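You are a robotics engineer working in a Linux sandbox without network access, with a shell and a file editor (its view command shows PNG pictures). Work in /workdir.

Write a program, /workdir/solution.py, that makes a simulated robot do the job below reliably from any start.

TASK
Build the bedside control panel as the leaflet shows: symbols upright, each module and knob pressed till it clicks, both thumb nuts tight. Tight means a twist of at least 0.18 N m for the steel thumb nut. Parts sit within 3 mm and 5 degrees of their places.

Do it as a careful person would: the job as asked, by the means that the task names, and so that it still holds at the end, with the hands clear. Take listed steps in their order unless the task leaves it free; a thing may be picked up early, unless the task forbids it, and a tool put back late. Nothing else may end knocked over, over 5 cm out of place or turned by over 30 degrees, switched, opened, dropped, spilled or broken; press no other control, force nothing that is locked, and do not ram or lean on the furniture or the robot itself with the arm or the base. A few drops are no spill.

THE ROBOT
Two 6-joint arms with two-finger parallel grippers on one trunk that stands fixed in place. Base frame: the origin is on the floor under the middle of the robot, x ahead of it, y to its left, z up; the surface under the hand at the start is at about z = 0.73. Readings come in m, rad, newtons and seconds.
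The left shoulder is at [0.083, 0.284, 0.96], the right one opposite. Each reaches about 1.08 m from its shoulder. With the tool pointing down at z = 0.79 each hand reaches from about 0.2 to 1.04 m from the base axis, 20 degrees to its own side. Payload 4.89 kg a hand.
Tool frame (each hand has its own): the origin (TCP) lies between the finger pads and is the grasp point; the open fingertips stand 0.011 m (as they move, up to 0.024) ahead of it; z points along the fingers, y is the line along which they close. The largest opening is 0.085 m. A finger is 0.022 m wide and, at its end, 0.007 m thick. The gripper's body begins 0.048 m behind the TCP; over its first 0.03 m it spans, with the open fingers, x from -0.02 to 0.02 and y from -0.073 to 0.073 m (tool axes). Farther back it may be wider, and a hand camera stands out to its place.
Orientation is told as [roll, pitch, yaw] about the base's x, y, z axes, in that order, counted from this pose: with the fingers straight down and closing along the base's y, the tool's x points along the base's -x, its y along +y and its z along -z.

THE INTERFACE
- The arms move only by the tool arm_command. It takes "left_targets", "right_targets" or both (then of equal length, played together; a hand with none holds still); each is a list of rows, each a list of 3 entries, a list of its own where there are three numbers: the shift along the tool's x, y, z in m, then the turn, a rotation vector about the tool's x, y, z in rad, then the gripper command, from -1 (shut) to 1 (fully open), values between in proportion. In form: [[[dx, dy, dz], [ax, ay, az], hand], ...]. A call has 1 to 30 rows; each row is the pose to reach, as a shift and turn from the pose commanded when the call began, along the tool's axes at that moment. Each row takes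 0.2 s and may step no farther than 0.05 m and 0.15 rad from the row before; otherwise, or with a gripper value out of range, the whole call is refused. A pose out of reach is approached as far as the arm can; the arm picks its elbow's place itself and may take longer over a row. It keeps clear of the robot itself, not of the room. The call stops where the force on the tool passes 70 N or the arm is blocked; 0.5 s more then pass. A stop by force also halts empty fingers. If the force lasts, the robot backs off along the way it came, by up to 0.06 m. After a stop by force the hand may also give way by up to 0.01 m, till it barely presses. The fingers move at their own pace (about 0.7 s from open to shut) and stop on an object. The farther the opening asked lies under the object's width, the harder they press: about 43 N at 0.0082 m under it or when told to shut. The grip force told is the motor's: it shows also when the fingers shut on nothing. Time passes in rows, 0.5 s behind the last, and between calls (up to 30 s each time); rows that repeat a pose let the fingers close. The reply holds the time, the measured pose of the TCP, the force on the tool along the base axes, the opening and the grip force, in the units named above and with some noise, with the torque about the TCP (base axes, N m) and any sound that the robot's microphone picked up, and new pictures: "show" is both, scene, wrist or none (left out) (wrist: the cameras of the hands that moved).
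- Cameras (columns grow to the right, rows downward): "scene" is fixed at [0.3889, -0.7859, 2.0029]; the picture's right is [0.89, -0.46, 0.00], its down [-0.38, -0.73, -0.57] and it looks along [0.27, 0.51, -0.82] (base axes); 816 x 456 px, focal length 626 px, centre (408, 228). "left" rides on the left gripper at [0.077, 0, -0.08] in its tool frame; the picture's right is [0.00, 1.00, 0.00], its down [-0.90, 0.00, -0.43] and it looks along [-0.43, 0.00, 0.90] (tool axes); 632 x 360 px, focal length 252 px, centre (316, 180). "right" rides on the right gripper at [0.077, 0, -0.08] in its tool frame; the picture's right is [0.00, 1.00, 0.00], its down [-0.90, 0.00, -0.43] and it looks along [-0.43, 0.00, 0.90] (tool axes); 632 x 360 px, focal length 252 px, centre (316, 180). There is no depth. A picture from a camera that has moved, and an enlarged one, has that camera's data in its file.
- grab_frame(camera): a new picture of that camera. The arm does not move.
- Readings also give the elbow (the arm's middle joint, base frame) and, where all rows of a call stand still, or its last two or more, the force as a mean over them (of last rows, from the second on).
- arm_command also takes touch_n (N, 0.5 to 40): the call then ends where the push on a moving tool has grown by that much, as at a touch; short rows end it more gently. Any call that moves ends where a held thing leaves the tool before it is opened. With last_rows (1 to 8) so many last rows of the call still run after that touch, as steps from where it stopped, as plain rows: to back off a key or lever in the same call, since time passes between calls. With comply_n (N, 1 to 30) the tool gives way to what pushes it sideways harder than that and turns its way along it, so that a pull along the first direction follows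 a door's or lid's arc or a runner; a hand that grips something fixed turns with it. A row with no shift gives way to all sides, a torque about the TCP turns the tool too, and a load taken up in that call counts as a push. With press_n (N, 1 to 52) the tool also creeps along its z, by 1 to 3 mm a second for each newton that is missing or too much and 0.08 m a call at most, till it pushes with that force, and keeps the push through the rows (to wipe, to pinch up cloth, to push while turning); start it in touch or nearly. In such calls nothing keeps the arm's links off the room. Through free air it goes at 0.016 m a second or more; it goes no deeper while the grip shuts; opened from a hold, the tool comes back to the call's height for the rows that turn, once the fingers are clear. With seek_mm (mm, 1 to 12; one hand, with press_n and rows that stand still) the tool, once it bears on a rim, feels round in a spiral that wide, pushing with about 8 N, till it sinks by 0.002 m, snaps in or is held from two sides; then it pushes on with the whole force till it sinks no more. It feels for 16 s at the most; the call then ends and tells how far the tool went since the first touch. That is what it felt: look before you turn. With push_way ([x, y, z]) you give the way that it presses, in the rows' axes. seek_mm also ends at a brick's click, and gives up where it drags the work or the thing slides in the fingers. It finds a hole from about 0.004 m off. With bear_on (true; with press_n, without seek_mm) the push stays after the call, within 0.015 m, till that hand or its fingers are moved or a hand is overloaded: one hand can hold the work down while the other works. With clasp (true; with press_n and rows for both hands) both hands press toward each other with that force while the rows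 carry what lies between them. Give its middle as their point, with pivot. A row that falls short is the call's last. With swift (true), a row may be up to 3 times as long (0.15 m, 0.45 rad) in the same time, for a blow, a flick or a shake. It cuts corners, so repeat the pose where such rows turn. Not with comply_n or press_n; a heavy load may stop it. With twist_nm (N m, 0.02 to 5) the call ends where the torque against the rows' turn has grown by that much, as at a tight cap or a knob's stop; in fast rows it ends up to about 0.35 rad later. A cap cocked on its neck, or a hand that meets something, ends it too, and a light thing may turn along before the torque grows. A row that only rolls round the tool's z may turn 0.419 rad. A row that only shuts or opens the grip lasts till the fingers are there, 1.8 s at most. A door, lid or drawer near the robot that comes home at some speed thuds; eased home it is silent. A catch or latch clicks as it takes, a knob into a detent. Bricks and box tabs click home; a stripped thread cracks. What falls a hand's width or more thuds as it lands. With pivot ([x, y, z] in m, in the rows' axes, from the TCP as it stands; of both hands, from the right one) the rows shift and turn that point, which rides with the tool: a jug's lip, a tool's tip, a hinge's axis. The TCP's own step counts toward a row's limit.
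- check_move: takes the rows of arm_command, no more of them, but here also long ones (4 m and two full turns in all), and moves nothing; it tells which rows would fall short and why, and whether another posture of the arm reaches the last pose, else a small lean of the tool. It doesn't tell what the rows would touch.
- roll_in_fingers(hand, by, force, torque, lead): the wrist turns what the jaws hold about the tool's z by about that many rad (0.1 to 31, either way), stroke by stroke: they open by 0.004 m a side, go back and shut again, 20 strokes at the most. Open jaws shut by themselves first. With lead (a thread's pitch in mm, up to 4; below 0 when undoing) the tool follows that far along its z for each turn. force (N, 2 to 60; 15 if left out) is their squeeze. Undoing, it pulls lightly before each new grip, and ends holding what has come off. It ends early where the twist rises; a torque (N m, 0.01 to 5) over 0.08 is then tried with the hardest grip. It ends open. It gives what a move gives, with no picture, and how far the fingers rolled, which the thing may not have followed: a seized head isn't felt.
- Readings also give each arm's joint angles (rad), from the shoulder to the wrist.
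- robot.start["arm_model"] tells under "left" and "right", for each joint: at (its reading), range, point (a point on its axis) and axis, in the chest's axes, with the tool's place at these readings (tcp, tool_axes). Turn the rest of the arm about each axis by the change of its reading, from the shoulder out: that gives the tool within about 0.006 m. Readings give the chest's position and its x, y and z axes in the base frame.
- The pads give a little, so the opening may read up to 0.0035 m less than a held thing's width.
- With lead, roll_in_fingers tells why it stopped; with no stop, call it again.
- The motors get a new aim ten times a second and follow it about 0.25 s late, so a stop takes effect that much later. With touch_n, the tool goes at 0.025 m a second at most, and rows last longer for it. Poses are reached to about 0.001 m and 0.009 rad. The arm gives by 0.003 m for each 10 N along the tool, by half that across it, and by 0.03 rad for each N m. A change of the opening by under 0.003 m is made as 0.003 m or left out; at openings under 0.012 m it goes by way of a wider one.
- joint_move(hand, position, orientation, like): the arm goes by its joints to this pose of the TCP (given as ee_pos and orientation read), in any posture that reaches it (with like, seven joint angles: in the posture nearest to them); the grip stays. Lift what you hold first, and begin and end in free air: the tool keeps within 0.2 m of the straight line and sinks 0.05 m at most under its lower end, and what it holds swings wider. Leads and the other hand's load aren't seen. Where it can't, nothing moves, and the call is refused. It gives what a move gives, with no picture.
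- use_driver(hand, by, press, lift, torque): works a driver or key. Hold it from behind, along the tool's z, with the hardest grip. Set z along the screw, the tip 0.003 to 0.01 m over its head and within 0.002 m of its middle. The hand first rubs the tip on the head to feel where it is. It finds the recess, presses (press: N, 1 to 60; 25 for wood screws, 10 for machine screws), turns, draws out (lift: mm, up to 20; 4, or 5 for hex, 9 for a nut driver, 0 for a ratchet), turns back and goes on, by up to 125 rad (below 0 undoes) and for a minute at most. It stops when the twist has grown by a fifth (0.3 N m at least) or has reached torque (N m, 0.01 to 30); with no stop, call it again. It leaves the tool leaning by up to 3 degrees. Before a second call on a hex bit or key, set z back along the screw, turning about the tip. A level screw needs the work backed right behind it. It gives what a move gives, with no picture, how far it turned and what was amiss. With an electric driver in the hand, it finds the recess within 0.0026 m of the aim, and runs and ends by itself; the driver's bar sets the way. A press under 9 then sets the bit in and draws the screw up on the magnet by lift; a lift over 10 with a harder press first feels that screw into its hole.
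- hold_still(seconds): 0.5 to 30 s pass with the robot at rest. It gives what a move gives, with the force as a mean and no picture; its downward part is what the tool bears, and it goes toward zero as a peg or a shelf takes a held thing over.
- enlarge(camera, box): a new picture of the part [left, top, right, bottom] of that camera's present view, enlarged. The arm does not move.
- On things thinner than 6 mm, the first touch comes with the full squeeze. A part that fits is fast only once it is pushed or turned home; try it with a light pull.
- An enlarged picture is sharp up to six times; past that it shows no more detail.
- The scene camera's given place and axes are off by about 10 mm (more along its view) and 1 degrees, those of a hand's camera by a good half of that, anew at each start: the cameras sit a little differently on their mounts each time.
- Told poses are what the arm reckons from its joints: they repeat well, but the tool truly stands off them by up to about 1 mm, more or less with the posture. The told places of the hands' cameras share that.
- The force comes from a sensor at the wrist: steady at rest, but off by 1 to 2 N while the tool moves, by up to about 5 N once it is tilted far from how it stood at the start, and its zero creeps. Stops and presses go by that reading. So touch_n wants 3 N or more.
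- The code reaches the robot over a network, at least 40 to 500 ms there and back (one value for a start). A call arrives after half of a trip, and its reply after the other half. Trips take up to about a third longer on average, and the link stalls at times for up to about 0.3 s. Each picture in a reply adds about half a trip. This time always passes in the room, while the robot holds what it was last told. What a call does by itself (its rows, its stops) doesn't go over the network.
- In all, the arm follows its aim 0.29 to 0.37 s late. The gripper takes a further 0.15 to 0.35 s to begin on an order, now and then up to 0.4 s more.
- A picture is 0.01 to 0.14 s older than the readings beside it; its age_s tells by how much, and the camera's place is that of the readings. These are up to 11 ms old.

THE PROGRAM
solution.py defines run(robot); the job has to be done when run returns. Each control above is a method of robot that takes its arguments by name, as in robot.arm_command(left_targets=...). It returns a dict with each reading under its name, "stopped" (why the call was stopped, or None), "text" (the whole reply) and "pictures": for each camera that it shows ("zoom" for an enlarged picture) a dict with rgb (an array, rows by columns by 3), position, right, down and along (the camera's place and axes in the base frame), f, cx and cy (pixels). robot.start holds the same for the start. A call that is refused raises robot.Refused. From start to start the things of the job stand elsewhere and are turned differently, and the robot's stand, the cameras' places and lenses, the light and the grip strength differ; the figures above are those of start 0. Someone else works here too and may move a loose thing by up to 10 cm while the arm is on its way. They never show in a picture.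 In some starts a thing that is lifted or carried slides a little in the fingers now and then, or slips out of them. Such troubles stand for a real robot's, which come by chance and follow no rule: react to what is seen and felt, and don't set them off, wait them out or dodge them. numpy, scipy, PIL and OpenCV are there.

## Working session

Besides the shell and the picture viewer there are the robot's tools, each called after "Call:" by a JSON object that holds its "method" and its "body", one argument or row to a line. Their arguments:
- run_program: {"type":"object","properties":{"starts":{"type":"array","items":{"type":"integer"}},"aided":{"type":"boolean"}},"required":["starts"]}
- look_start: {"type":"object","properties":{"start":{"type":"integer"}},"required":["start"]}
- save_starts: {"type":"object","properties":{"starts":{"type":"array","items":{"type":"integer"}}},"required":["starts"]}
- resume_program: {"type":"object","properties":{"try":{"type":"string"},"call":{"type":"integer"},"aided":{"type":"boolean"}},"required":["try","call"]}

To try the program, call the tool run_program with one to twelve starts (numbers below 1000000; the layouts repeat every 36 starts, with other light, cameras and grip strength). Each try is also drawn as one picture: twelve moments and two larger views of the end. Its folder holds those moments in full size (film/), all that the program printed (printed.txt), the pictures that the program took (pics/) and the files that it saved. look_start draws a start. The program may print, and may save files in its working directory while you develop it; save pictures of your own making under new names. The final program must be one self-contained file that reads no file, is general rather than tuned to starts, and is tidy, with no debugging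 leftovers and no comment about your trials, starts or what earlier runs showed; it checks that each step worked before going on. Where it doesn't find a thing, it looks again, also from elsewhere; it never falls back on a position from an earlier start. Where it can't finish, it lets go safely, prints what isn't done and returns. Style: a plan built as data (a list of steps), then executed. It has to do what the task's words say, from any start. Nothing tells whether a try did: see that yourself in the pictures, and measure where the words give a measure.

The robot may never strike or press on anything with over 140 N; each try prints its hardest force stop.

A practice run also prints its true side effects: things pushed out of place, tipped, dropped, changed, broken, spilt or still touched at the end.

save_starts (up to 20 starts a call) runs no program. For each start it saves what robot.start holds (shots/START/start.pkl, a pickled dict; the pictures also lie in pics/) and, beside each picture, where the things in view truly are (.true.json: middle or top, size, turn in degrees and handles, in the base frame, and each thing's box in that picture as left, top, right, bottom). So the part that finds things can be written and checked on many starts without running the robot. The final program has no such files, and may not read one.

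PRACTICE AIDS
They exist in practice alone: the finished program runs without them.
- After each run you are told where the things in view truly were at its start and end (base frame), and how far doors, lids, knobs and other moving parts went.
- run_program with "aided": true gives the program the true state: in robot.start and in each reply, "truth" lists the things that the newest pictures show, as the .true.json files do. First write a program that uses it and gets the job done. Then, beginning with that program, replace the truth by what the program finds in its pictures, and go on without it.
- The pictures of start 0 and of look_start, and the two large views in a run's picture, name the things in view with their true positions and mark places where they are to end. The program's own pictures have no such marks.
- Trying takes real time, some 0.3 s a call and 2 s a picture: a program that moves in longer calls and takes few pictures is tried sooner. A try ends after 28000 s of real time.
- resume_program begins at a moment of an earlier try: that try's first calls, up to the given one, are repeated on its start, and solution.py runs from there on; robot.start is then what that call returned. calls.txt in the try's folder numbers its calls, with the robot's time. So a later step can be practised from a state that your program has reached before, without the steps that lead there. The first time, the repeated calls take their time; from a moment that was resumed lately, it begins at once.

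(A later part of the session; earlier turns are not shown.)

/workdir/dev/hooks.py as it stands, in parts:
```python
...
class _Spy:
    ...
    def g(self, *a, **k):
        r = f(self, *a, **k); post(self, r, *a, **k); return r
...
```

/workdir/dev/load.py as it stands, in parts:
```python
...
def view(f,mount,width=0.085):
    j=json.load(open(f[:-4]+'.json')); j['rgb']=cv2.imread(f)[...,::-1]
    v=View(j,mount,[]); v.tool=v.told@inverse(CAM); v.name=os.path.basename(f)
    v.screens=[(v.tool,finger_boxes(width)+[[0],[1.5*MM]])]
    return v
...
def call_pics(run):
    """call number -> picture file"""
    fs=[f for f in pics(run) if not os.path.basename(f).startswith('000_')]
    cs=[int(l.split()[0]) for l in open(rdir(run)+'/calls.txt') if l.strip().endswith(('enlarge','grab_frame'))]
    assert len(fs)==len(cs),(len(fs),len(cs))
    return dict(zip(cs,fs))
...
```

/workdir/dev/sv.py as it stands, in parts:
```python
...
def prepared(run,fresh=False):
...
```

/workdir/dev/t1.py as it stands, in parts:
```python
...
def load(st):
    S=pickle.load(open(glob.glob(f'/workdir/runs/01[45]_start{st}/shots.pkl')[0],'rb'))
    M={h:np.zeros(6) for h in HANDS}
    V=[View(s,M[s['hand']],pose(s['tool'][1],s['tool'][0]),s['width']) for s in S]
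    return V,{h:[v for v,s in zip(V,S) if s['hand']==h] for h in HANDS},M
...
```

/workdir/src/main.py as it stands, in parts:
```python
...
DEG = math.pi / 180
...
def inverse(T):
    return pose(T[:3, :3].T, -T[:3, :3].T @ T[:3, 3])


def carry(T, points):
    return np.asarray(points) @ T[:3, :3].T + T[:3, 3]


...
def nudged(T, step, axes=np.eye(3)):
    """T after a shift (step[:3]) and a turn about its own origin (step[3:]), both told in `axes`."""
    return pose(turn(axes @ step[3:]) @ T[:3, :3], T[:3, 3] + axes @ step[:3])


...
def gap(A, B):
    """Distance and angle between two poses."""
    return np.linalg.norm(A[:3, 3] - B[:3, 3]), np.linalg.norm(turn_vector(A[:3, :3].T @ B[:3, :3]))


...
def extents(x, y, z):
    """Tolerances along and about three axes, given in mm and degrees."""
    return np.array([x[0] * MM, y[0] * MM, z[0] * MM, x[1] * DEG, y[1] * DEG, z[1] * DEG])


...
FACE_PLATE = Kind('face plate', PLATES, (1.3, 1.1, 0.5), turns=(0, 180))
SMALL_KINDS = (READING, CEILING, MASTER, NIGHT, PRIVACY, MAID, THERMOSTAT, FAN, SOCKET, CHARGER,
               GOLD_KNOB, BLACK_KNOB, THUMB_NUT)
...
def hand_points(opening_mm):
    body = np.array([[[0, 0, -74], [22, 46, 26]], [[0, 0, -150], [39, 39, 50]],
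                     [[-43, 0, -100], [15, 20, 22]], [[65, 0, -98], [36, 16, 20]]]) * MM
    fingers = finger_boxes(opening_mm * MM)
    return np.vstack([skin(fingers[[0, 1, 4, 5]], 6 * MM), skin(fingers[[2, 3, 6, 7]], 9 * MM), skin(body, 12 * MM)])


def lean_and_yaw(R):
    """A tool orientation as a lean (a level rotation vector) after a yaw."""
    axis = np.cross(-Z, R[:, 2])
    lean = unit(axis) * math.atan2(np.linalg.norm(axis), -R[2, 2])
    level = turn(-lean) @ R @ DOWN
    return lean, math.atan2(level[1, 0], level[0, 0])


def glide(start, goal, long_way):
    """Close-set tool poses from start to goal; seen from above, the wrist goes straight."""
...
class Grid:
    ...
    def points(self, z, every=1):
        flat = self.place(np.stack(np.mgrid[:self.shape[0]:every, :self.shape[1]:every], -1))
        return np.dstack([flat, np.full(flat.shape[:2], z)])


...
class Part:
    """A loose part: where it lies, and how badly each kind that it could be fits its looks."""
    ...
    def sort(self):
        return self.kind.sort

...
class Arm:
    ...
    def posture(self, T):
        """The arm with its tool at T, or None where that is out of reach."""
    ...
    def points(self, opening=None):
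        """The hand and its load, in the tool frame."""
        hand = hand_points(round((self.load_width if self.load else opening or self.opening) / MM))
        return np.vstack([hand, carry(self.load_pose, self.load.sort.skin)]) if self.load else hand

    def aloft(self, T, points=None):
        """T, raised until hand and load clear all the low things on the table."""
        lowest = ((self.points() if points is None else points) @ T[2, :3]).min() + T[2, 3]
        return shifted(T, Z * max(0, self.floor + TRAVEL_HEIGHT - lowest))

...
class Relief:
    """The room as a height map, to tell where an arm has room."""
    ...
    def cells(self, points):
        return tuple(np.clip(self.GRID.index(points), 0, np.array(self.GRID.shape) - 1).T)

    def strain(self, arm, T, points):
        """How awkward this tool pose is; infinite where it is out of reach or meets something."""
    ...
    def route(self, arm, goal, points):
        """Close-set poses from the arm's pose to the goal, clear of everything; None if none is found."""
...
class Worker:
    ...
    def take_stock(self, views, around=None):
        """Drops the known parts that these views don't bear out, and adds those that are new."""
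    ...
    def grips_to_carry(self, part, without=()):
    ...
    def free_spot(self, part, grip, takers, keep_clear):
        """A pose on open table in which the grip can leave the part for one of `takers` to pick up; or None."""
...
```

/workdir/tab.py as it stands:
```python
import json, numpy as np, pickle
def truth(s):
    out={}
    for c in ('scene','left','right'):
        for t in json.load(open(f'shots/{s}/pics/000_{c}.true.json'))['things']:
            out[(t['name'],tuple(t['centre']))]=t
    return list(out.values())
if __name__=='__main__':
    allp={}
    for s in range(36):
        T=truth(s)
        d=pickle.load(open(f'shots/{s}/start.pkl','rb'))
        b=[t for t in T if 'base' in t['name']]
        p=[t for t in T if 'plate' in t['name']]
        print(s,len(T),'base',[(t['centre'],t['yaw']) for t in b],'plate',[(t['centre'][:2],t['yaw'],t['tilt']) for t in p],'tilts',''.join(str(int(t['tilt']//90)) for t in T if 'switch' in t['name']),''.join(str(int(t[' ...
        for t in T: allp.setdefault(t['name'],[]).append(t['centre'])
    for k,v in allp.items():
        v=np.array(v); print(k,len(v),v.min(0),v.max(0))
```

```bash
cd /workdir; cat mk.sh; cat dev/hooks.py; ls dev; cat dev/load.py; cat dev/t16.py; cat dev/sv.py
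```

```text
cd /workdir; (cat src/main.py; echo; echo "INJECT = ${1:-0}"; cat dev/hooks.py; [ -n "$2" ] && cat $2) > solution.py; python -c "import ast;ast.parse(open('solution.py').read());print('ok')"


# ================= development hooks
import pickle, sys, time, traceback, resource, os
_log = open('log.txt', 'w', buffering=1)
_S = {'clock': 0, 'n': 0, 'depth': 0, 'img': 0, 'step': ''}
def _L(*a): print('[%d %.0f]' % (_S['n'], _S['clock']), *a, file=_log)
def _p(T): return '(%.4f %.4f %.4f)' % tuple(T[:3, 3])
def _names(sh): return next((k for k, v in globals().items() if v is sh and k.isupper()), 'PANEL')
def _draw(v, shape, T, screens=(), tag=''):
    im = v.pixels.clip(0, 255).astype(np.uint8)
    e = Edges(v, shape, T, screens)
    if len(e.points):
        o, c = e.nearest(2)
        for u, oo, cc in zip(e.at, o, c):
            cv2.circle(im, tuple(int(x) for x in u * 16), 14, (0, 255, 0) if abs(oo) < 1.2 and cc > .5 else (255, 0, 255), -1, cv2.LINE_AA, 4)
    cv2.putText(im, tag, (4, 14), 0, .45, (255, 255, 0), 1)
    cv2.imwrite('f%04d_%d.jpg' % (_S['n'], _S['img']), im[..., ::-1], [1, 85]); _S['img'] += 1
_rng = np.random.default_rng(int(time.time() * 1000) % 100000)
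if INJECT: Worker.ATTEMPTS = 7
class _Spy:
    def __init__(s, r): s._r = r; s.start = r.start; s.Refused = r.Refused
    def __getattr__(s, k):
        def f(**kw):
            if k == 'arm_command' and INJECT and 'w' in _S and len(kw) == 1:
                (key, rows), = kw.items(); arm = next(a for a in _S['w'].arms if a.side in key)
                if arm.load and arm.load.kind is not FACE_PLATE and len(rows) > 2 and _rng.random() < INJECT * (2 if arm.load.sort.round else 1):
                    j = int(_rng.integers(1, len(rows))); rows = (rows + rows[-1:] * 4)[:j + 3]
                    rows = [[a, b, g if i < j else 2 * (arm.load_width + .012) / .085 - 1] for i, (a, b, g) in enumerate(rows)]
                    _L('INJECT', arm.load.kind.name, j, len(kw[key])); s._r.arm_command(**{key: rows}); _S['n'] += 1
                    kw = {key: [[[0, 0, 0], [0, 0, 0], -1]]}
            r = getattr(s._r, k)(**kw); _S['n'] += 1; _S['clock'] = r.get('clock', _S['clock'])
            if k == 'arm_command':
                h = 'left' if 'left_targets' in kw else 'right'; o = {a: b for a, b in kw.items() if 'targets' not in a and a != 'push_way'}
                extra = [l for l in r['text'].split('\n') if not l.startswith(('left_', 'right_', 'chest', 'clock', 'right joints', 'left joints', 'stops so far', 'heard', 'stopped')) and l.strip()]
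                if o or r.get('stopped') or r.get('heard') or extra or len(kw[h + '_targets']) == 1 or not any(np.any(r_[:2]) for r_ in kw[h + '_targets']):
                    _L('   ', h[0], o, r[h + '_ee_pos'], 'F', r[h + '_ft_force'], 'Tz', r[h + '_torque'][2], 'w', r[h + '_width'], r.get('stopped') or '', r.get('heard') or '', extra or '')
            return r
        return f
_align = align
def align(shape, T, views, span, slack=0.0, axes=np.eye(3), screens=()):
    T2, s = _align(shape, T, views, span, slack, axes, screens)
    who = sys._getframe(1).f_code.co_name
    if who not in ('best_reading', 'take_stock', '<listcomp>', 'pin_down'):
        d = axes.T @ (T2[:3, 3] - T[:3, 3]) * 1000; w = axes.T @ turn_vector(T2[:3, :3] @ T[:3, :3].T) / DEG
        tag = '%s %s sup %.2f d %s w %s' % (who, _names(shape), s, d.round(1), w.round(1))
        _L('  ', tag, _p(T2))
        if views: _draw(views[0], shape, T2, screens, tag)
    return T2, s
_cal = calibrate
def calibrate(shape, T, views, far):
    T2, s = _cal(shape, T, views, far); _L('calibrate', len(views), _p(T2), '%.2f' % s, (views[0].mount * 1000).round(1), 'yaw %.2f' % math.degrees(math.atan2(T2[1, 0], T2[0, 0])))
    return T2, s
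def _wrap(cls, name, post=None):
    f = getattr(cls, name)
    def g(self, *a, **k):
        r = f(self, *a, **k); post(self, r, *a, **k); return r
    setattr(cls, name, g)
def _desc(p): return '%s %s up%s sup %.2f %s' % (p.kind.name, _p(p.T), np.rint(p.T[2, :3]).astype(int), p.support, sorted(round(float(m), 1) for m in p.misfit.values())[:2])
_wrap(Worker, 'take_stock', lambda w, r, v, around=None: [_L('stock', len(w.room.loose), 'cpu %.0f' % time.process_time())] + [_L('     ', _desc(p)) for p in w.room.loose if around is None or np.linalg.norm(p.T[:2, 3] - around[:2]) < .2])
_wrap(Worker, 'inspect', lambda w, r, arm, p: _L('   read', r, _desc(p)))
_wrap(Worker, 'pick', lambda w, r, p, c: r and _L('  picked', p.kind.name, r.arm.side, 'cost %.1f' % r.cost, 'hold z', r.hold[:3, 2].round(2), 'y', r.hold[:3, 1].round(1), 'up', r.up.round()))
_wrap(Worker, 'set_down', lambda w, r, arm, T: _L('  set down', _p(T)))
_pm = print_match
def print_match(kind, T, views):
    m = _pm(kind, T, views)
    if sys._getframe(1).f_code.co_name == 'sits': _L('   seat print', m)
    if sys._getframe(1).f_code.co_name == 'check_print' and (m or 0) > .4: _L('   hand print', kind.name[:6], round(m, 2))
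    return m
_wrap(Worker, 'slide_base', lambda w, r, s: _L('  slid', s, _p(w.room.base)))
_lower = Arm.lower
def _lo(self, T, touch):
    before = (T[:3, 3] - self.T[:3, 3]) * 1000
    r = _lower(self, T, touch); _L('    lower from', before.round(1), 'short %.1f' % (r * 1000), 'off', ((self.T[:2, 3] - T[:2, 3]) * 1000).round(1), '%.1f deg' % (gap(self.T, T)[1] / DEG)); return r
Arm.lower = _lo
_do = Worker.do
def _d(self, step):
    _L('STEP', step.action.__name__, step.kind and step.kind.name, 'cpu %.0f' % time.process_time(), 'mem', resource.getrusage(0).ru_maxrss // 1024)
    _S['w'] = self; _do(self, step)
Worker.do = _d
_ti = Trouble.__init__
def _t(self, what, near=None): _ti(self, what, near); _L('TROUBLE', what, None if near is None else _p(near))
Trouble.__init__ = _t
_run = run
def run(robot):
    try: _run(_Spy(robot))
    except Exception: _L(traceback.format_exc()); raise
    _L('END cpu %.0f' % time.process_time())
au.py
br.py
cache_017_start0.pkl
cache_017_start22.pkl
cache_021_start1.pkl
cache_021_start2.pkl
cache_021_start22.pkl
cache_021_start32.pkl
cache_021_start35.pkl
cache_022_start117.pkl
cal.pkl
det.pkl
faces.py
fit0.py
fit1.py
fm.py
geo.py
geo2.py
hooks.py
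ih.pkl
kin.py
l1.py
lg.py
lib0.py
load.py
m22left.npy
m22right.npy
main_v1.py
mont.py
orth.py
reach.py
shots
sl.py
sl2.py
sv.py
t1.py
t10.py
t11.py
t12.py
t13.py
t14.py
t15.py
t16.py
t2.py
t3.py
t4.py
t5.py
t6.py
t7.py
t8.py
t9.py
wall.py
import sys,glob,json,os,re; sys.path[:0]=['/workdir','/workdir/src','/workdir/dev']
from main import *
from mont import mont
def rdir(run): return glob.glob('/workdir/runs/%s'%run)[0]
def pics(run):
    return sorted(glob.glob(rdir(run)+'/pics/*.png'),key=lambda f:int(os.path.basename(f).split('_')[0]))
CAM=pose(np.column_stack([Y,np.cross(CAMERA_LOOKS,Y),CAMERA_LOOKS]),CAMERA_AT)
def view(f,mount,width=0.085):
    j=json.load(open(f[:-4]+'.json')); j['rgb']=cv2.imread(f)[...,::-1]
    v=View(j,mount,[]); v.tool=v.told@inverse(CAM); v.name=os.path.basename(f)
    v.screens=[(v.tool,finger_boxes(width)+[[0],[1.5*MM]])]
    return v
def survey_sets(run):
    """groups of consecutive hand pictures"""
    fs=[f for f in pics(run) if '000_' not in f]
    out=[]
    for f in fs:
        side=f.split('_')[-1][:-4]
        if out and out[-1][0]==side: out[-1][1].append(f)
        else: out.append([side,[f]])
    return out
def true_base(run):
    from tab import truth
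    b=[x for x in truth(int(run.split('start')[1])%36) if 'base' in x['name']][0]
    return pose(turn(b['yaw']*DEG*Z),(*b['centre'][:2],0.729))
def draw(v,shape,T,screens=(),tag=''):
    im=v.pixels.clip(0,255).astype(np.uint8); e=Edges(v,shape,T,screens)
    if len(e.points):
        o,c=e.nearest(2)
        for u,oo,cc in zip(e.at,o,c):
            cv2.circle(im,tuple(int(x) for x in u*16),14,(0,255,0) if abs(oo)<1.2 and cc>.5 else (255,0,255),-1,cv2.LINE_AA,4)
    cv2.putText(im,tag,(4,14),0,.5,(255,255,0),1); return im
def calib_sets(run):
    B=true_base(run); out=[]
    for side,fs in survey_sets(run):
        if side=='zoom': break
        keep=[]
        for f in fs:
            j=json.load(open(f[:-4]+'.json')); r=B[:3,3]+[0,0,.026]-j['position']; a=np.array(j['along'])
            if np.linalg.norm(r-a*(r@a))<0.03 and np.linalg.norm(r)<0.33: keep.append(f)
        if len(keep)>=4: out.append(keep[-5:])
    return out
def call_pics(run):
    """call number -> picture file"""
    fs=[f for f in pics(run) if not os.path.basename(f).startswith('000_')]
    cs=[int(l.split()[0]) for l in open(rdir(run)+'/calls.txt') if l.strip().endswith(('enlarge','grab_frame'))]
    assert len(fs)==len(cs),(len(fs),len(cs))
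    return dict(zip(cs,fs))
def nums(s): return np.array([float(x) for x in re.findall(r'-?\d+\.?\d*',s)])
def inhand(run):
    cp=call_pics(run); mounts={}; out=[]; last=None; k=0; cal=[]
    KN={k.name:k for k in (*SMALL_KINDS,FACE_PLATE)}
    for l in open(rdir(run)+'/log.txt'):
        m=re.match(r'\[(\d+) \d+\] +(.*)',l)
        if not m: continue
        n,t=int(m[1]),m[2]
        if t.startswith('calibrate'):
            side=cp[n].split('_')[-1][:-4]; mounts[side]=nums(re.search(r'\[(.*)\]',t)[1])/1000
        if t.startswith('picked'):
            g=re.match(r'picked (.*) (left|right) cost .* hold z \[(.*?)\] y \[(.*?)\]',t); kind=KN[g[1]]; side=g[2]
            z,y=unit(nums(g[3])),unit(nums(g[4])); y=unit(y-z*(y@z)); H=np.column_stack([np.cross(y,z),y,z])
        if t.startswith('measure_load') and n!=last:
            last=n; g=re.search(r'sup (\S+) d \[(.*?)\] w \[(.*?)\] \((.*)\)',t)
            width=2*kind.sort.half[1] if kind.sort.round else 2*abs(y)@kind.sort.half
            v=view(cp[n],mounts[side],width); A=v.tool[:3,:3]
            T=pose(A@H.T,nums(g[4])-A@nums(g[2])/1000)
            wide=[view(cp[q],mounts[side],width) for q in (n-1,n+1) if q in cp and 'zoom' not in cp[q]]
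            out.append(dict(run=run,n=n,kind=kind,v=v,T=T,A=A,old=float(g[1]),wide=wide[0] if wide else None))
    return out
from sv import *
import time
def replay(run,lo,hi,known=()):
    """worker with calibration of the run and the wide views of calls lo..hi"""
    w,_,_=prepared(run); arms={a.side:a for a in w.arms}
    vs=[view(f,arms[f.split('_')[-1][:-4]].mount) for n,f in call_pics(run).items() if lo<=n<=hi and 'zoom' not in f]
    return w,vs
if __name__=='__main__':
    w,vs=replay('022_start117',477,483); w.searches=1; w.todo=PLAN[-3:]; t=time.process_time()
    w.take_stock(vs,np.array([.82,-.23,.73])); print('cpu',time.process_time()-t)
    ims=[]
    for p in w.room.loose:
        print(p.kind.name,p.T[:3,3].round(4),p.T[:3,2].round(2),p.support,{k.name:round(m,1) for k,m in p.misfit.items()})
        for v in vs:
            u=v.project(p.T[:3,3]).astype(int); im=np.pad(draw(v,p.shape,p.T),((40,40),(40,40),(0,0)))[u[1]:u[1]+80,u[0]:u[0]+80]
            ims.append(cv2.resize(im,None,fx=3,fy=3))
    z=view(call_pics('022_start117')[511],w.arms[1].mount,0.036)
    for p in w.room.loose:
        p.T,s=align(p.shape,p.T,[z],extents((7,0),(7,0),(0,10))); p.read([z],w.room.floor); print(s,p.kind.name,p.T[:3,3].round(4),p.T[:3,2].round(2),p.support,{k.name:round(m,1) for k,m in p.misfit.items()})
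        ims.append(cv2.resize(draw(z,p.shape,p.T)[130:250,245:365],None,fx=2,fy=2))
    mont(ims,4,'/workdir/v/m.png',1)
"""offline replay of the survey"""
import sys; sys.path.insert(0,'/workdir/dev')
from load import *
import pickle, main
from tab import truth
from multiprocessing import Pool
class R: pass
R.start=pickle.load(open('/workdir/shots/5/start.pkl','rb'))
def prepared(run,fresh=False):
    cp=call_pics(run); cal=[]
    for l in open(rdir(run)+'/log.txt'):
        m=re.match(r'\[(\d+) \d+\] +calibrate (\d+)',l)
        if m: cal.append((int(m[1]),int(m[2])))
    since=cal[-3][0] if len(cal)>2 else 0; cal=cal[-2:]
    w=Worker(R); w.todo=list(PLAN); arms={a.side:a for a in w.arms}
    vs={n:view(f,arms[f.split('_')[-1][:-4]].mount) for n,f in cp.items() if since<n<=cal[1][0]}
    ns=sorted(vs); views=[vs[n] for n in ns]; room=w.room
    cache='/workdir/dev/cache_%s.pkl'%run
    if os.path.exists(cache) and not fresh:
        ml,mr,fl,room.table,room.leaflet,room.base,info=pickle.load(open(cache,'rb'))
        arms['left'].mount[:]=ml; arms['right'].mount[:]=mr; room.floor=np.mean(fl); arms['left'].floor,arms['right'].floor=fl
        return w,views,info
    close=[[vs[n] for n in ns if n<=c][-k:] for c,k in cal]
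    first=[v for v in views if not any(v in c for c in close)]
    w.find_table(first[:4]); w.find_leaflet(first)
    w.find_base([v for v in first if 'right' in v.name]); info=[]
    for a,c in zip(w.arms,close):
        T,s=calibrate(room.panel,room.base,c,[v for v in first if a.side in v.name]); room.base,a.floor=T,T[2,3]
        info.append('%.2f/%.2f'%(s,settle(BASE,T@Part.FLIPS[1],c,extents((1,.1),(1,.1),(1,.5)))[1]))
    room.floor=np.mean([a.floor for a in w.arms]); w.find_table(views); w.find_leaflet(views)
    pickle.dump((w.arms[0].mount,w.arms[1].mount,[a.floor for a in w.arms],room.table,room.leaflet,room.base,info),open(cache,'wb'))
    return w,views,info
def job(run):
    cv2.setNumThreads(1)
    w,views,info=prepared(run,'-f' in sys.argv); room=w.room
    import time; t0=time.process_time()
    w.take_stock(views)
    tr=[t for t in truth(int(run.split('start')[1])%36) if 'base' not in t['name']]
    out=str((w.arms[0].mount*1000).round())+str((w.arms[1].mount*1000).round())+'\n' if '-m' in sys.argv else ''
    out+='%s cal %s base err %s found %d cpu %.0f minsup %.2f maxmis %.1f'%(run,info,np.round([gap(room.base,true_base(run))[0]*1000,gap(room.base,true_base(run))[1]/DEG],1),len(room.loose),time.process_time()-t0,min(p.support for p in room.loose),max(p.misfit[p.kind] for p in room.loose))
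    left=list(room.loose)
    for t in tr:
        p=min(left,key=lambda p:np.linalg.norm(p.T[:2,3]-t['centre'][:2])); d=np.linalg.norm(p.T[:2,3]-t['centre'][:2])
        if d>0.012: out+='\n    MISSED %s %s tilt %s'%(t['name'],t['centre'],t['tilt']); continue
        left.remove(p)
        if p.kind.name!=t['name'] or abs(math.degrees(math.acos(np.clip(p.T[2,2],-1,1)))-t['tilt'])>20 or d>0.004: out+='\n    WRONG %s tilt %s as %s up %s d %.0f'%(t['name'],t['tilt'],p.kind.name,np.rint(p.T[2,:3]),d*1000)
    nuts=[p for p in left if p.kind is THUMB_NUT]
    if len(nuts)!=2: out+='\n    NUTS %d'%len(nuts)
    for p in left:
        if p not in nuts: out+='\n    EXTRA %s %s sup %.2f mis %.1f'%(p.kind.name,p.T[:3,3].round(3),p.support,p.misfit[p.kind])
    return out
if __name__=='__main__':
    runs=sorted(os.path.basename(d) for a in sys.argv[1:] if a[0]!='-' for d in glob.glob('/workdir/runs/'+a))
    with Pool(2) as P:
        for o in P.imap(job,runs): print(o,flush=True)
```

```bash
cd /workdir; for s in 119 121 122; do echo == $s; grep -v on_rim runs/023_start$s/log.txt | grep -n -B12 -m1 "no clear way" | cut -c1-200; done
```

```text
== 119
170-[166 331]     l {'touch_n': 4} [0.7479, 0.0686, 0.7927] F [0.9, 1.1, 0.3] Tz -0.01 w 0.0445 stopped in row 3 (left hand): the force on the tool changed by as much as was asked; the commanded pose 
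171-[166 331]     lower from [  0.   -0.1 -20. ] short 16.4 off [-0.4 -0.2] 0.5 deg
172-[167 341]     l {'press_n': 26, 'seek_mm': 3} [0.7448, 0.0713, 0.7799] F [-1.4, 2.2, 2.6] Tz 0.02 w 0.0448 stopped in row 3 (left hand): it sank and bears again, or is held from two sides; the com
173-[168 343]     l {} [0.7448, 0.0714, 0.7799] F [0.2, 0.8, 0.8] Tz 0.01 w 0.0524   
174-[170 344]    sits SWITCH sup 0.83 d [-2.6 -0.1 -4.4] w [0.1 0.  0.2] (0.7441 0.0697 0.7555)
175-[170 344] STEP snap_in ceiling light switch cpu 29 mem 223
176-[172 346]    inspect SWITCH sup 0.88 d [ 0.2 -1.1  0.5] w [ 0.   0.  -1.3] (0.5672 0.1160 0.7403)
177-[172 346]    read True ceiling light switch (0.5672 0.1162 0.7404) up[1 0 0] sup 0.85 [0.0, 8.0]
178-[173 352]     l {'touch_n': 6} [0.5698, 0.1317, 0.7553] F [-2.0, -0.4, 1.9] Tz 0.2 w 0.0524   
179-[173 352]     lower from [  0.   -0.3 -66.4] short -0.5 off [0.2 0.3] 0.4 deg
180-[174 354]     l {} [0.5698, 0.1317, 0.7554] F [-1.9, -0.2, 1.8] Tz 0.19 w 0.0445   
181-[175 355]   picked ceiling light switch left cost 0.9 hold z [-0.71  0.   -0.71] y [0. 1. 0.] up [0. 0. 1.]
182:[175 355] TROUBLE no clear way for the left arm None
== 121
131-[154 334]     l {} [0.8427, 0.1889, 0.8275] F [0.0, 1.1, 1.1] Tz -0.02 w 0.0101   
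132-[160 344] stock 17 cpu 61
133-[160 344]       charger module (0.8155 0.2824 0.7432) up[0 0 1] sup 0.88 [-2.8, 7.7]
134-[160 344]       fan speed module (0.7323 0.1373 0.7433) up[0 0 1] sup 0.85 [-3.3, 8.7]
135-[160 344]       ceiling light switch (0.6964 0.2049 0.7402) up[1 0 0] sup 0.90 [2.3, 5.8]
136-[160 344]       socket module (0.8558 0.1648 0.7435) up[0 0 1] sup 0.97 [-4.5, 4.0]
137-[162 356]    inspect WIDE sup 0.77 d [-0.1  0.5 -0. ] w [-0.   0.  -0.4] (0.8557 0.1653 0.7434)
138-[162 356]    read True socket module (0.8558 0.1654 0.7432) up[0 0 1] sup 0.75 [1.2, 7.6]
139-[163 361]     l {'touch_n': 6} [0.8545, 0.1763, 0.755] F [0.7, 1.6, 2.7] Tz -0.11 w 0.0581   
140-[163 361]     lower from [ -0.1   0.2 -66.4] short -0.1 off [ 0.2 -0.9] 0.2 deg
141-[164 363]     l {} [0.8546, 0.1764, 0.7551] F [0.5, 1.8, 2.7] Tz -0.09 w 0.0475   
142-[165 364]   picked socket module left cost 2.8 hold z [ 0.   -0.71 -0.71] y [-1. -0. -0.] up [ 0. -0.  1.]
143:[165 364] TROUBLE no clear way for the left arm None
== 122
227-[232 542]     r {'press_n': 26} [0.6257, -0.0023, 0.7788] F [-4.8, -4.9, 25.1] Tz 0.01 w 0.0444  snap 
228-[233 544]     r {} [0.6256, -0.0024, 0.7788] F [-0.7, -1.0, 0.2] Tz 0.0 w 0.0524   
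229-[236 546]    sits SWITCH sup 0.84 d [ 1.4  0.2 -1.3] w [-0.1 -0.  -0.1] (0.6275 -0.0036 0.7576)
230-[236 546] STEP snap_in ceiling light switch cpu 45 mem 223
231-[238 550]    inspect SWITCH sup 0.57 d [-0.9  0.1  0.3] w [-0.  -0.   0.5] (0.4833 0.1086 0.7396)
232-[238 550]    read True ceiling light switch (0.4833 0.1086 0.7396) up[1 0 0] sup 0.58 [4.1, 14.3]
233-[240 552]    inspect SWITCH sup 0.64 d [0.2 0.  0.3] w [-0.  -0.  -0.6] (0.4835 0.1086 0.7396)
234-[240 552]    read True ceiling light switch (0.4835 0.1086 0.7396) up[1 0 0] sup 0.64 [3.2, 13.5]
235-[241 557]     r {'touch_n': 6} [0.4954, 0.1058, 0.7549] F [0.1, 0.4, -1.5] Tz 0.01 w 0.0552   
236-[241 557]     lower from [  0.5   0.4 -65.4] short -0.9 off [-0.   0.6] 0.4 deg
237-[242 560]     r {} [0.4954, 0.1058, 0.755] F [-0.1, 0.3, -1.4] Tz -0.01 w 0.0444   
238-[243 561]   picked ceiling light switch right cost 2.3 hold z [-0.79  0.   -0.61] y [0. 1. 0.] up [0. 0. 1.]
239:[243 561] TROUBLE no clear way for the right arm None
```

```bash
cd /workdir/dev; export OMP_NUM_THREADS=1 OPENBLAS_NUM_THREADS=1; cat > t17.py <<'EOF'
from sv import *
for run,n,side in (('023_start119',172,'left'),('023_start121',162,'left'),('023_start122',240,'right')):
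    w,views,_=prepared(run); arm={a.side:a for a in w.arms}[side]
    f=call_pics(run)[n]; j=json.load(open(f[:-4]+'.json'))
    print(f, {k:j[k] for k in j if k in('position','along','right','f','cx','cy')})
    v=view(f,arm.mount); T=v.tool; print(T.round(3)); 
    lean,yaw=lean_and_yaw(T[:3,:3]); print('lean',lean/DEG,'yaw',yaw/DEG)
    p=arm.posture(T); print(p and (p.stretch,p.roll))
    rel=Relief(w.room); pts=hand_points(44); print(rel.strain(arm,T,pts))
    arm.T=T
    for goal in (arm.rest,):
        for lw in (0,1):
            ps=[arm.aloft(t,pts) for t in glide(T,goal,lw)]
            print(lw,''.join('.' if rel.strain(arm,t,pts)<math.inf else 'P' if arm.posture(t) is None else 'x' for t in ps))
EOF
python t17.py
```

```text
/workdir/runs/023_start119/pics/205_zoom.png {'position': [0.5839, 0.2415, 0.8239], 'right': [0.9913, -0.1309, -0.0055], 'along': [-0.1252, -0.9337, -0.3353], 'f': 503.9, 'cx': 317.0, 'cy': 307.0}
[[ 0.089  0.991 -0.096  0.569]
 [ 0.703 -0.131 -0.699  0.131]
 [-0.706 -0.006 -0.708  0.822]
 [ 0.     0.     0.     1.   ]]
lean [-44.48536322   6.12650421   0.        ] yaw -97.39165470190115
(0.4336180755190928, -1.791356926993762)
0.0
0 ............................................................................
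1 .......................................PPPPPPPPPPPPP...............................................................................................................
/workdir/runs/023_start121/pics/196_zoom.png {'position': [0.8539, 0.1791, 0.932], 'right': [-0.9905, -0.1368, -0.0058], 'along': [0.0518, -0.3347, -0.9409], 'f': 503.9, 'cx': 314.2, 'cy': 42.8}
[[ 0.092 -0.991  0.101  0.855]
 [-0.697 -0.137 -0.703  0.177]
 [ 0.711 -0.006 -0.703  0.821]
 [ 0.     0.     0.     1.   ]]
lean [-44.83513711  -6.45673255   0.        ] yaw 97.72495592740667
(0.6631837279344795, 1.6544833919975475)
1.5
0 ............................................................................
1 ................................................PPPPPPPPPPPPPPP....................................................................................................
/workdir/runs/023_start122/pics/283_zoom.png {'position': [0.6014, 0.0762, 0.8363], 'right': [-0.2603, -0.9655, 0.0027], 'along': [-0.8612, 0.2308, -0.4528], 'f': 503.9, 'cx': 318.0, 'cy': 285.8}
[[ 0.765 -0.26  -0.589  0.495]
 [-0.208 -0.966  0.157  0.105]
 [-0.61   0.003 -0.793  0.82 ]
 [ 0.     0.     0.     1.   ]]
lean [ 9.65041196 36.31343066 -0.        ] yaw 164.86145529919602
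(0.663750901944148, -2.469981221467969)
0.0
0 ............................................................................................................
1 ................PPPPPPPPPPPP................................................................................................
```

```bash
cd /workdir/dev; export OMP_NUM_THREADS=1 OPENBLAS_NUM_THREADS=1; cat > t17.py <<'EOF'
from sv import *
for run,n,side,at in (('023_start119',172,'left',(.567,.116)),('023_start121',162,'left',(.856,.165)),('023_start122',240,'right',(.483,.108))):
    w,views,_=prepared(run); arm={a.side:a for a in w.arms}[side]
    c='/workdir/dev/stock_%s.pkl'%run
    if not os.path.exists(c):
        w.take_stock(views); pickle.dump([(p.kind.name,p.T) for p in w.room.loose],open(c,'wb'))
    KN={k.name:k for k in (*SMALL_KINDS,FACE_PLATE)}
    w.room.loose=[Part(KN[k],T) for k,T in pickle.load(open(c,'rb'))]
    f=call_pics(run)[n]
    v=view(f,arm.mount); T=v.tool; arm.T=T
    part=min(w.room.loose,key=lambda p:np.linalg.norm(p.T[:2,3]-at))
    grip=min((g for g in w.grips_to_carry(part) if g.arm is arm),key=lambda g:gap(part.T@g.hold,T)[1]+.1*(g.up[2]<.5))
    w.room.loose.remove(part); arm.load,arm.load_pose,arm.load_width=part,inverse(grip.hold),grip.width
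    S=w.free_spot(part,grip,[arm],lambda p:True); goal=arm.aloft(S@grip.hold)
    print(run,'spot',S[:3,3].round(3),'lean/yaw',[np.round(a/DEG) for a in lean_and_yaw(goal[:3,:3])],arm.posture(goal) and arm.posture(goal)[:2])
    rel=Relief(w.room); pts=arm.points()
    print('route',rel.route(arm,goal,pts) is not None)
    for lw in (0,1):
        ps=[arm.aloft(t,pts) for t in glide(T,goal,lw)]
        print(lw,''.join('.' if rel.strain(arm,t,pts)<math.inf else 'P' if arm.posture(t) is None else 'x' for t in ps))
EOF
python t17.py
```

```text
023_start119 spot [0.5   0.125 0.743] lean/yaw [array([45., -0.,  0.]), np.float64(-90.0)] (0.5595654943405715, -0.7759940731237991)
route True
0 ....................................................
1 ....................................................PPPPPPPPPPPPPPPP......................................................................................................................................................................
023_start121 spot [0.425 0.075 0.743] lean/yaw [array([-44.,  -8.,   0.]), np.float64(100.0)] (0.25076287199851716, 1.9398426746596684)
route False
0 xxxx.................................
1 xxxxxxxxxxxxxxxxxxx.............................................................................................................................PPPPPPPPPPPP..................................
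023_start122 spot [0.3   0.075 0.742] lean/yaw [array([52., -0.,  0.]), np.float64(-90.0)] (0.2683863124708624, 2.313163928168415)
route True
0 ........................PPPPPPPPPPPPPPPPPPPPPP........................................
1 .....................................................................................................................................................................
```

```bash
cd /workdir/dev; export OMP_NUM_THREADS=1 OPENBLAS_NUM_THREADS=1; ls ../runs; cat > rooms.py <<'EOF'
from sv import *
KN={k.name:k for k in (*SMALL_KINDS,FACE_PLATE)}
def stocked(run):
    w,views,_=prepared(run); c='/workdir/dev/stock_%s.pkl'%run
    if not os.path.exists(c):
        w.take_stock(views); pickle.dump([(p.kind.name,p.T) for p in w.room.loose],open(c,'wb'))
    w.room.loose=[Part(KN[k],T) for k,T in pickle.load(open(c,'rb'))]
    return w
RUNS=sorted(os.path.basename(d) for a in ('021*','022*','023*') for d in glob.glob('/workdir/runs/'+a))
def mk(run):
    cv2.setNumThreads(1)
    try: stocked(run)
    except Exception as e: return run,repr(e)
    return run,'ok'
if __name__=='__main__':
    with Pool(2) as P:
        for o in P.imap(mk,RUNS): print(o,flush=True)
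EOF
time python rooms.py
```

```text
002_start1
004_start1
005_start1
006_start1
007_start22
008_start22
009_start22
010_start22
011_start22
012_start22
013_start22
014_start0
014_start1
014_start26
014_start5
015_start38
015_start40
015_start43
015_start44
015_start49
015_start50
015_start53
015_start54
015_start57
015_start59
015_start65
015_start68
016_start65
017_start0
017_start22
018_start22
019_start22
020_start22
021_start1
021_start16
021_start2
021_start22
021_start26
021_start32
021_start35
021_start5
022_start111
022_start112
022_start113
022_start114
022_start115
022_start116
022_start117
022_start118
023_start119
023_start120
023_start121
023_start122
023_start123
023_start125
('021_start1', 'ok')
('021_start16', 'ok')
('021_start2', 'ok')
('021_start22', 'ok')
('021_start26', 'ok')
('021_start32', 'ok')
('021_start35', 'ok')
('021_start5', "IndexError('list index out of range')")
('022_start111', 'ok')
('022_start112', 'ok')
('022_start113', 'ok')
('022_start114', 'ok')
('022_start115', 'ok')
('022_start116', 'ok')
('022_start117', 'ok')
('022_start118', 'ok')
('023_start119', 'ok')
('023_start120', 'ok')
('023_start121', 'ok')
('023_start122', 'ok')
('023_start123', 'ok')
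('023_start125', 'ok')
real	3m50.650s
user	6m56.474s
sys	0m2.350s
```

```bash
cd /workdir/dev; export OMP_NUM_THREADS=1 OPENBLAS_NUM_THREADS=1; cat > t18.py <<'EOF'
from rooms import *
import time
def why(rel,arm,t,pts):
    if rel.strain(arm,t,pts)<math.inf: return '.'
    p=arm.posture(t)
    if p is None:
        r,s=arm.MAX_ROLL,arm.MAX_STRETCH
        arm.MAX_ROLL=9; q=arm.posture(t); del arm.MAX_ROLL
        if q: return 'R'
        arm.MAX_STRETCH=9; q=arm.posture(t); del arm.MAX_STRETCH
        return 'S' if q else 'P'
    P=np.vstack([carry(t,pts),p.bulk])
    return 'x' if (P[:,2]-arm.floor<rel.tight[rel.cells(P)]).any() else 'b'
def job(run):
    cv2.setNumThreads(1)
    if run=='021_start5': return '',0,0,0
    w=stocked(run); out=''; n=bad=0; rng=np.random.default_rng(1); tt=0
    parts=[p for p in w.room.loose if p.sort.module]
    for part in [parts[i] for i in rng.permutation(len(parts))[:6]]:
        gs=w.grips_to_carry(part)
        for grip in [gs[i] for i in sorted(set([0,*rng.integers(0,min(25,len(gs)),2)]))] if gs else []:
            arm=grip.arm; arm.T=arm.aloft(part.T@grip.hold,arm.points(grip.width+.01))
            takers=[[arm],w.arms,[a for a in w.arms if a is not arm]][rng.integers(3)]
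            S=w.free_spot(part,grip,takers,lambda p:True)
            if S is None: continue
            w.room.loose.remove(part); arm.load,arm.load_pose,arm.load_width=part,inverse(grip.hold),grip.width
            arm.T=nudged(arm.aloft(part.T@grip.hold),rng.normal(size=6)*extents((.7,.3),(.7,.3),(.7,.3)))
            goal=arm.aloft(S@grip.hold); rel=Relief(w.room); pts=arm.points(); n+=1; t0=time.process_time()
            r=rel.route(arm,goal,pts); tt=max(tt,time.process_time()-t0)
            if r is None:
                bad+=1; out+='%s %s %s -> %s\n'%(run,arm.side,arm.T[:2,3].round(2),S[:2,3].round(2))
                for lw in (0,1): out+='   '+''.join(why(rel,arm,arm.aloft(t,pts),pts) for t in glide(arm.T,goal,lw))[::2]+'\n'
            w.room.loose.append(part); arm.load=None
    return out,n,bad,tt
with Pool(2) as P:
    N=B=0;T=0
    for o,n,b,t in P.imap(job,RUNS): print(o,end='',flush=True); N+=n;B+=b;T=max(T,t)
print(N,B,T)
EOF
time python t18.py
```

```text
021_start1 left [0.99 0.05] -> [ 0.57 -0.08]
   ....................................b
   ......RRRRRRR......................................................................................bbb
021_start26 left [0.63 0.38] -> [ 0.55 -0.25]
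   ................................b
   ........................................................................................RRRRRR..........bbbb
021_start32 left [0.83 0.02] -> [ 0.48 -0.25]
   .................bb
   ..........................................................................RRRRRRR.....bbbbbbb
023_start123 left [ 0.77 -0.17] -> [ 0.4  -0.28]
   .............bbb.
   ..................................RRRRR..........................bbbbbbbbbbbbbbbbbbbbbbbbbbb..
023_start123 right [0.51 0.22] -> [0.4  0.05]
   ...............................bbbbb
   .....................................................RRRRRR...............................bbbbbbbbbbbbbb
023_start125 left [0.88 0.29] -> [ 0.52 -0.1 ]
   ..................................bb
   ........................................................................RRRRRR......................bbb
023_start125 right [0.56 0.34] -> [ 0.52 -0.1 ]
   bbb................
   bbbbbb........RRRRRR...........................................................................
341 7 0.6154109339999998
real	0m16.535s
user	0m30.167s
sys	0m0.923s
```

```bash
cd /workdir; grep -v on_rim runs/023_start120/log.txt | grep -n -E "INJECT|TROUBLE|STEP|sits|seat print" | cut -c1-170 | tail -50
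```

```text
1:[0 0] STEP look_over None cpu 0 mem 107
25:[59 108] STEP bring_near None cpu 25 mem 222
26:[59 108] STEP snap_in thermostat module cpu 25 mem 222
61:[86 178]    sits DIAL sup 0.81 d [ 0.2 -0.3 -4.9] w [-0.3 -0.  -0.1] (0.8160 0.0089 0.7547)
62:[86 178] STEP snap_in socket module cpu 26 mem 222
83:[103 210]    sits WIDE sup 0.79 d [ 0.1 -1.6 -3.4] w [ 0.6 -0.1  0.1] (0.8164 -0.0428 0.7565)
84:[103 210] STEP snap_in charger module cpu 27 mem 222
93:[111 228] INJECT charger module 2 10
95:[113 232] TROUBLE the charger module slipped out of the fingers (0.7135 0.0313 0.8295)
125:[137 299] INJECT charger module 3 15
127:[139 303] TROUBLE the charger module slipped out of the fingers (0.6829 -0.0689 0.8387)
133:[150 329]    sits WIDE sup 0.81 d [ 2.2 -0.7  0.1] w [0.9 0.2 0.2] (0.8182 -0.0927 0.7602)
139:[154 339] INJECT charger module 1 3
141:[156 343] TROUBLE the charger module slipped out of the fingers (0.6515 -0.0626 0.8382)
148:[167 368]    sits WIDE sup 0.73 d [ 2.2 -0.7 -0. ] w [1.  0.1 0.3] (0.8183 -0.0925 0.7601)
168:[183 397]    sits WIDE sup 0.98 d [-0.   0.2 -4.2] w [-1.1 -0.   0.3] (0.8161 -0.0917 0.7560)
169:[183 397] STEP snap_in fan speed module cpu 55 mem 222
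187:[199 427]    sits DIAL sup 0.81 d [-0.2 -0.4 -4.7] w [0.1 0.  0.5] (0.8163 -0.1433 0.7552)
188:[199 427] STEP snap_in reading lamp switch cpu 56 mem 222
209:[215 466] INJECT reading lamp switch 5 7
211:[217 470] TROUBLE the reading lamp switch slipped out of the fingers (0.7489 0.0229 0.8384)
219:[227 489]    sits SWITCH sup 0.61 d [ 2.3 -2.8  2. ] w [-0.1 -0.1  0. ] (0.7501 0.0192 0.7621)
249:[247 531] TROUBLE something lies on the seat of the reading lamp switch (0.7478 0.0218 0.7552)
264:[262 561]    sits SWITCH sup 0.58 d [ 3.  -2.8  1.8] w [-0.  -0.   0.1] (0.7509 0.0190 0.7617)
280:[273 582] TROUBLE something lies on the seat of the reading lamp switch (0.7478 0.0217 0.7551)
281:[278 588] INJECT reading lamp switch 1 14
283:[280 592] TROUBLE the reading lamp switch slipped out of the fingers (0.7194 0.0088 0.9237)
290:[290 613]    sits SWITCH sup 0.61 d [3.2 2.8 2. ] w [-0.1 -0.  -0.4] (0.7510 0.0248 0.7618)
327:[317 672] INJECT reading lamp switch 19 22
329:[319 679] TROUBLE the reading lamp switch slipped out of the fingers (0.7329 0.0165 0.8382)
337:[329 701]    sits SWITCH sup 0.60 d [3.2 2.7 1.7] w [-0.  -0.1 -0. ] (0.7512 0.0246 0.7615)
345:[335 714] INJECT reading lamp switch 1 3
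347:[337 717] TROUBLE the reading lamp switch slipped out of the fingers (0.6514 0.0137 0.8254)
354:[348 743]    sits SWITCH sup 0.63 d [3.1 2.8 2.1] w [-0.2  0.  -0.2] (0.7511 0.0247 0.7620)
386:[372 798] TROUBLE something lies on the seat of the reading lamp switch (0.7485 0.0226 0.7553)
387:[372 798] TROUBLE the work ends None
```

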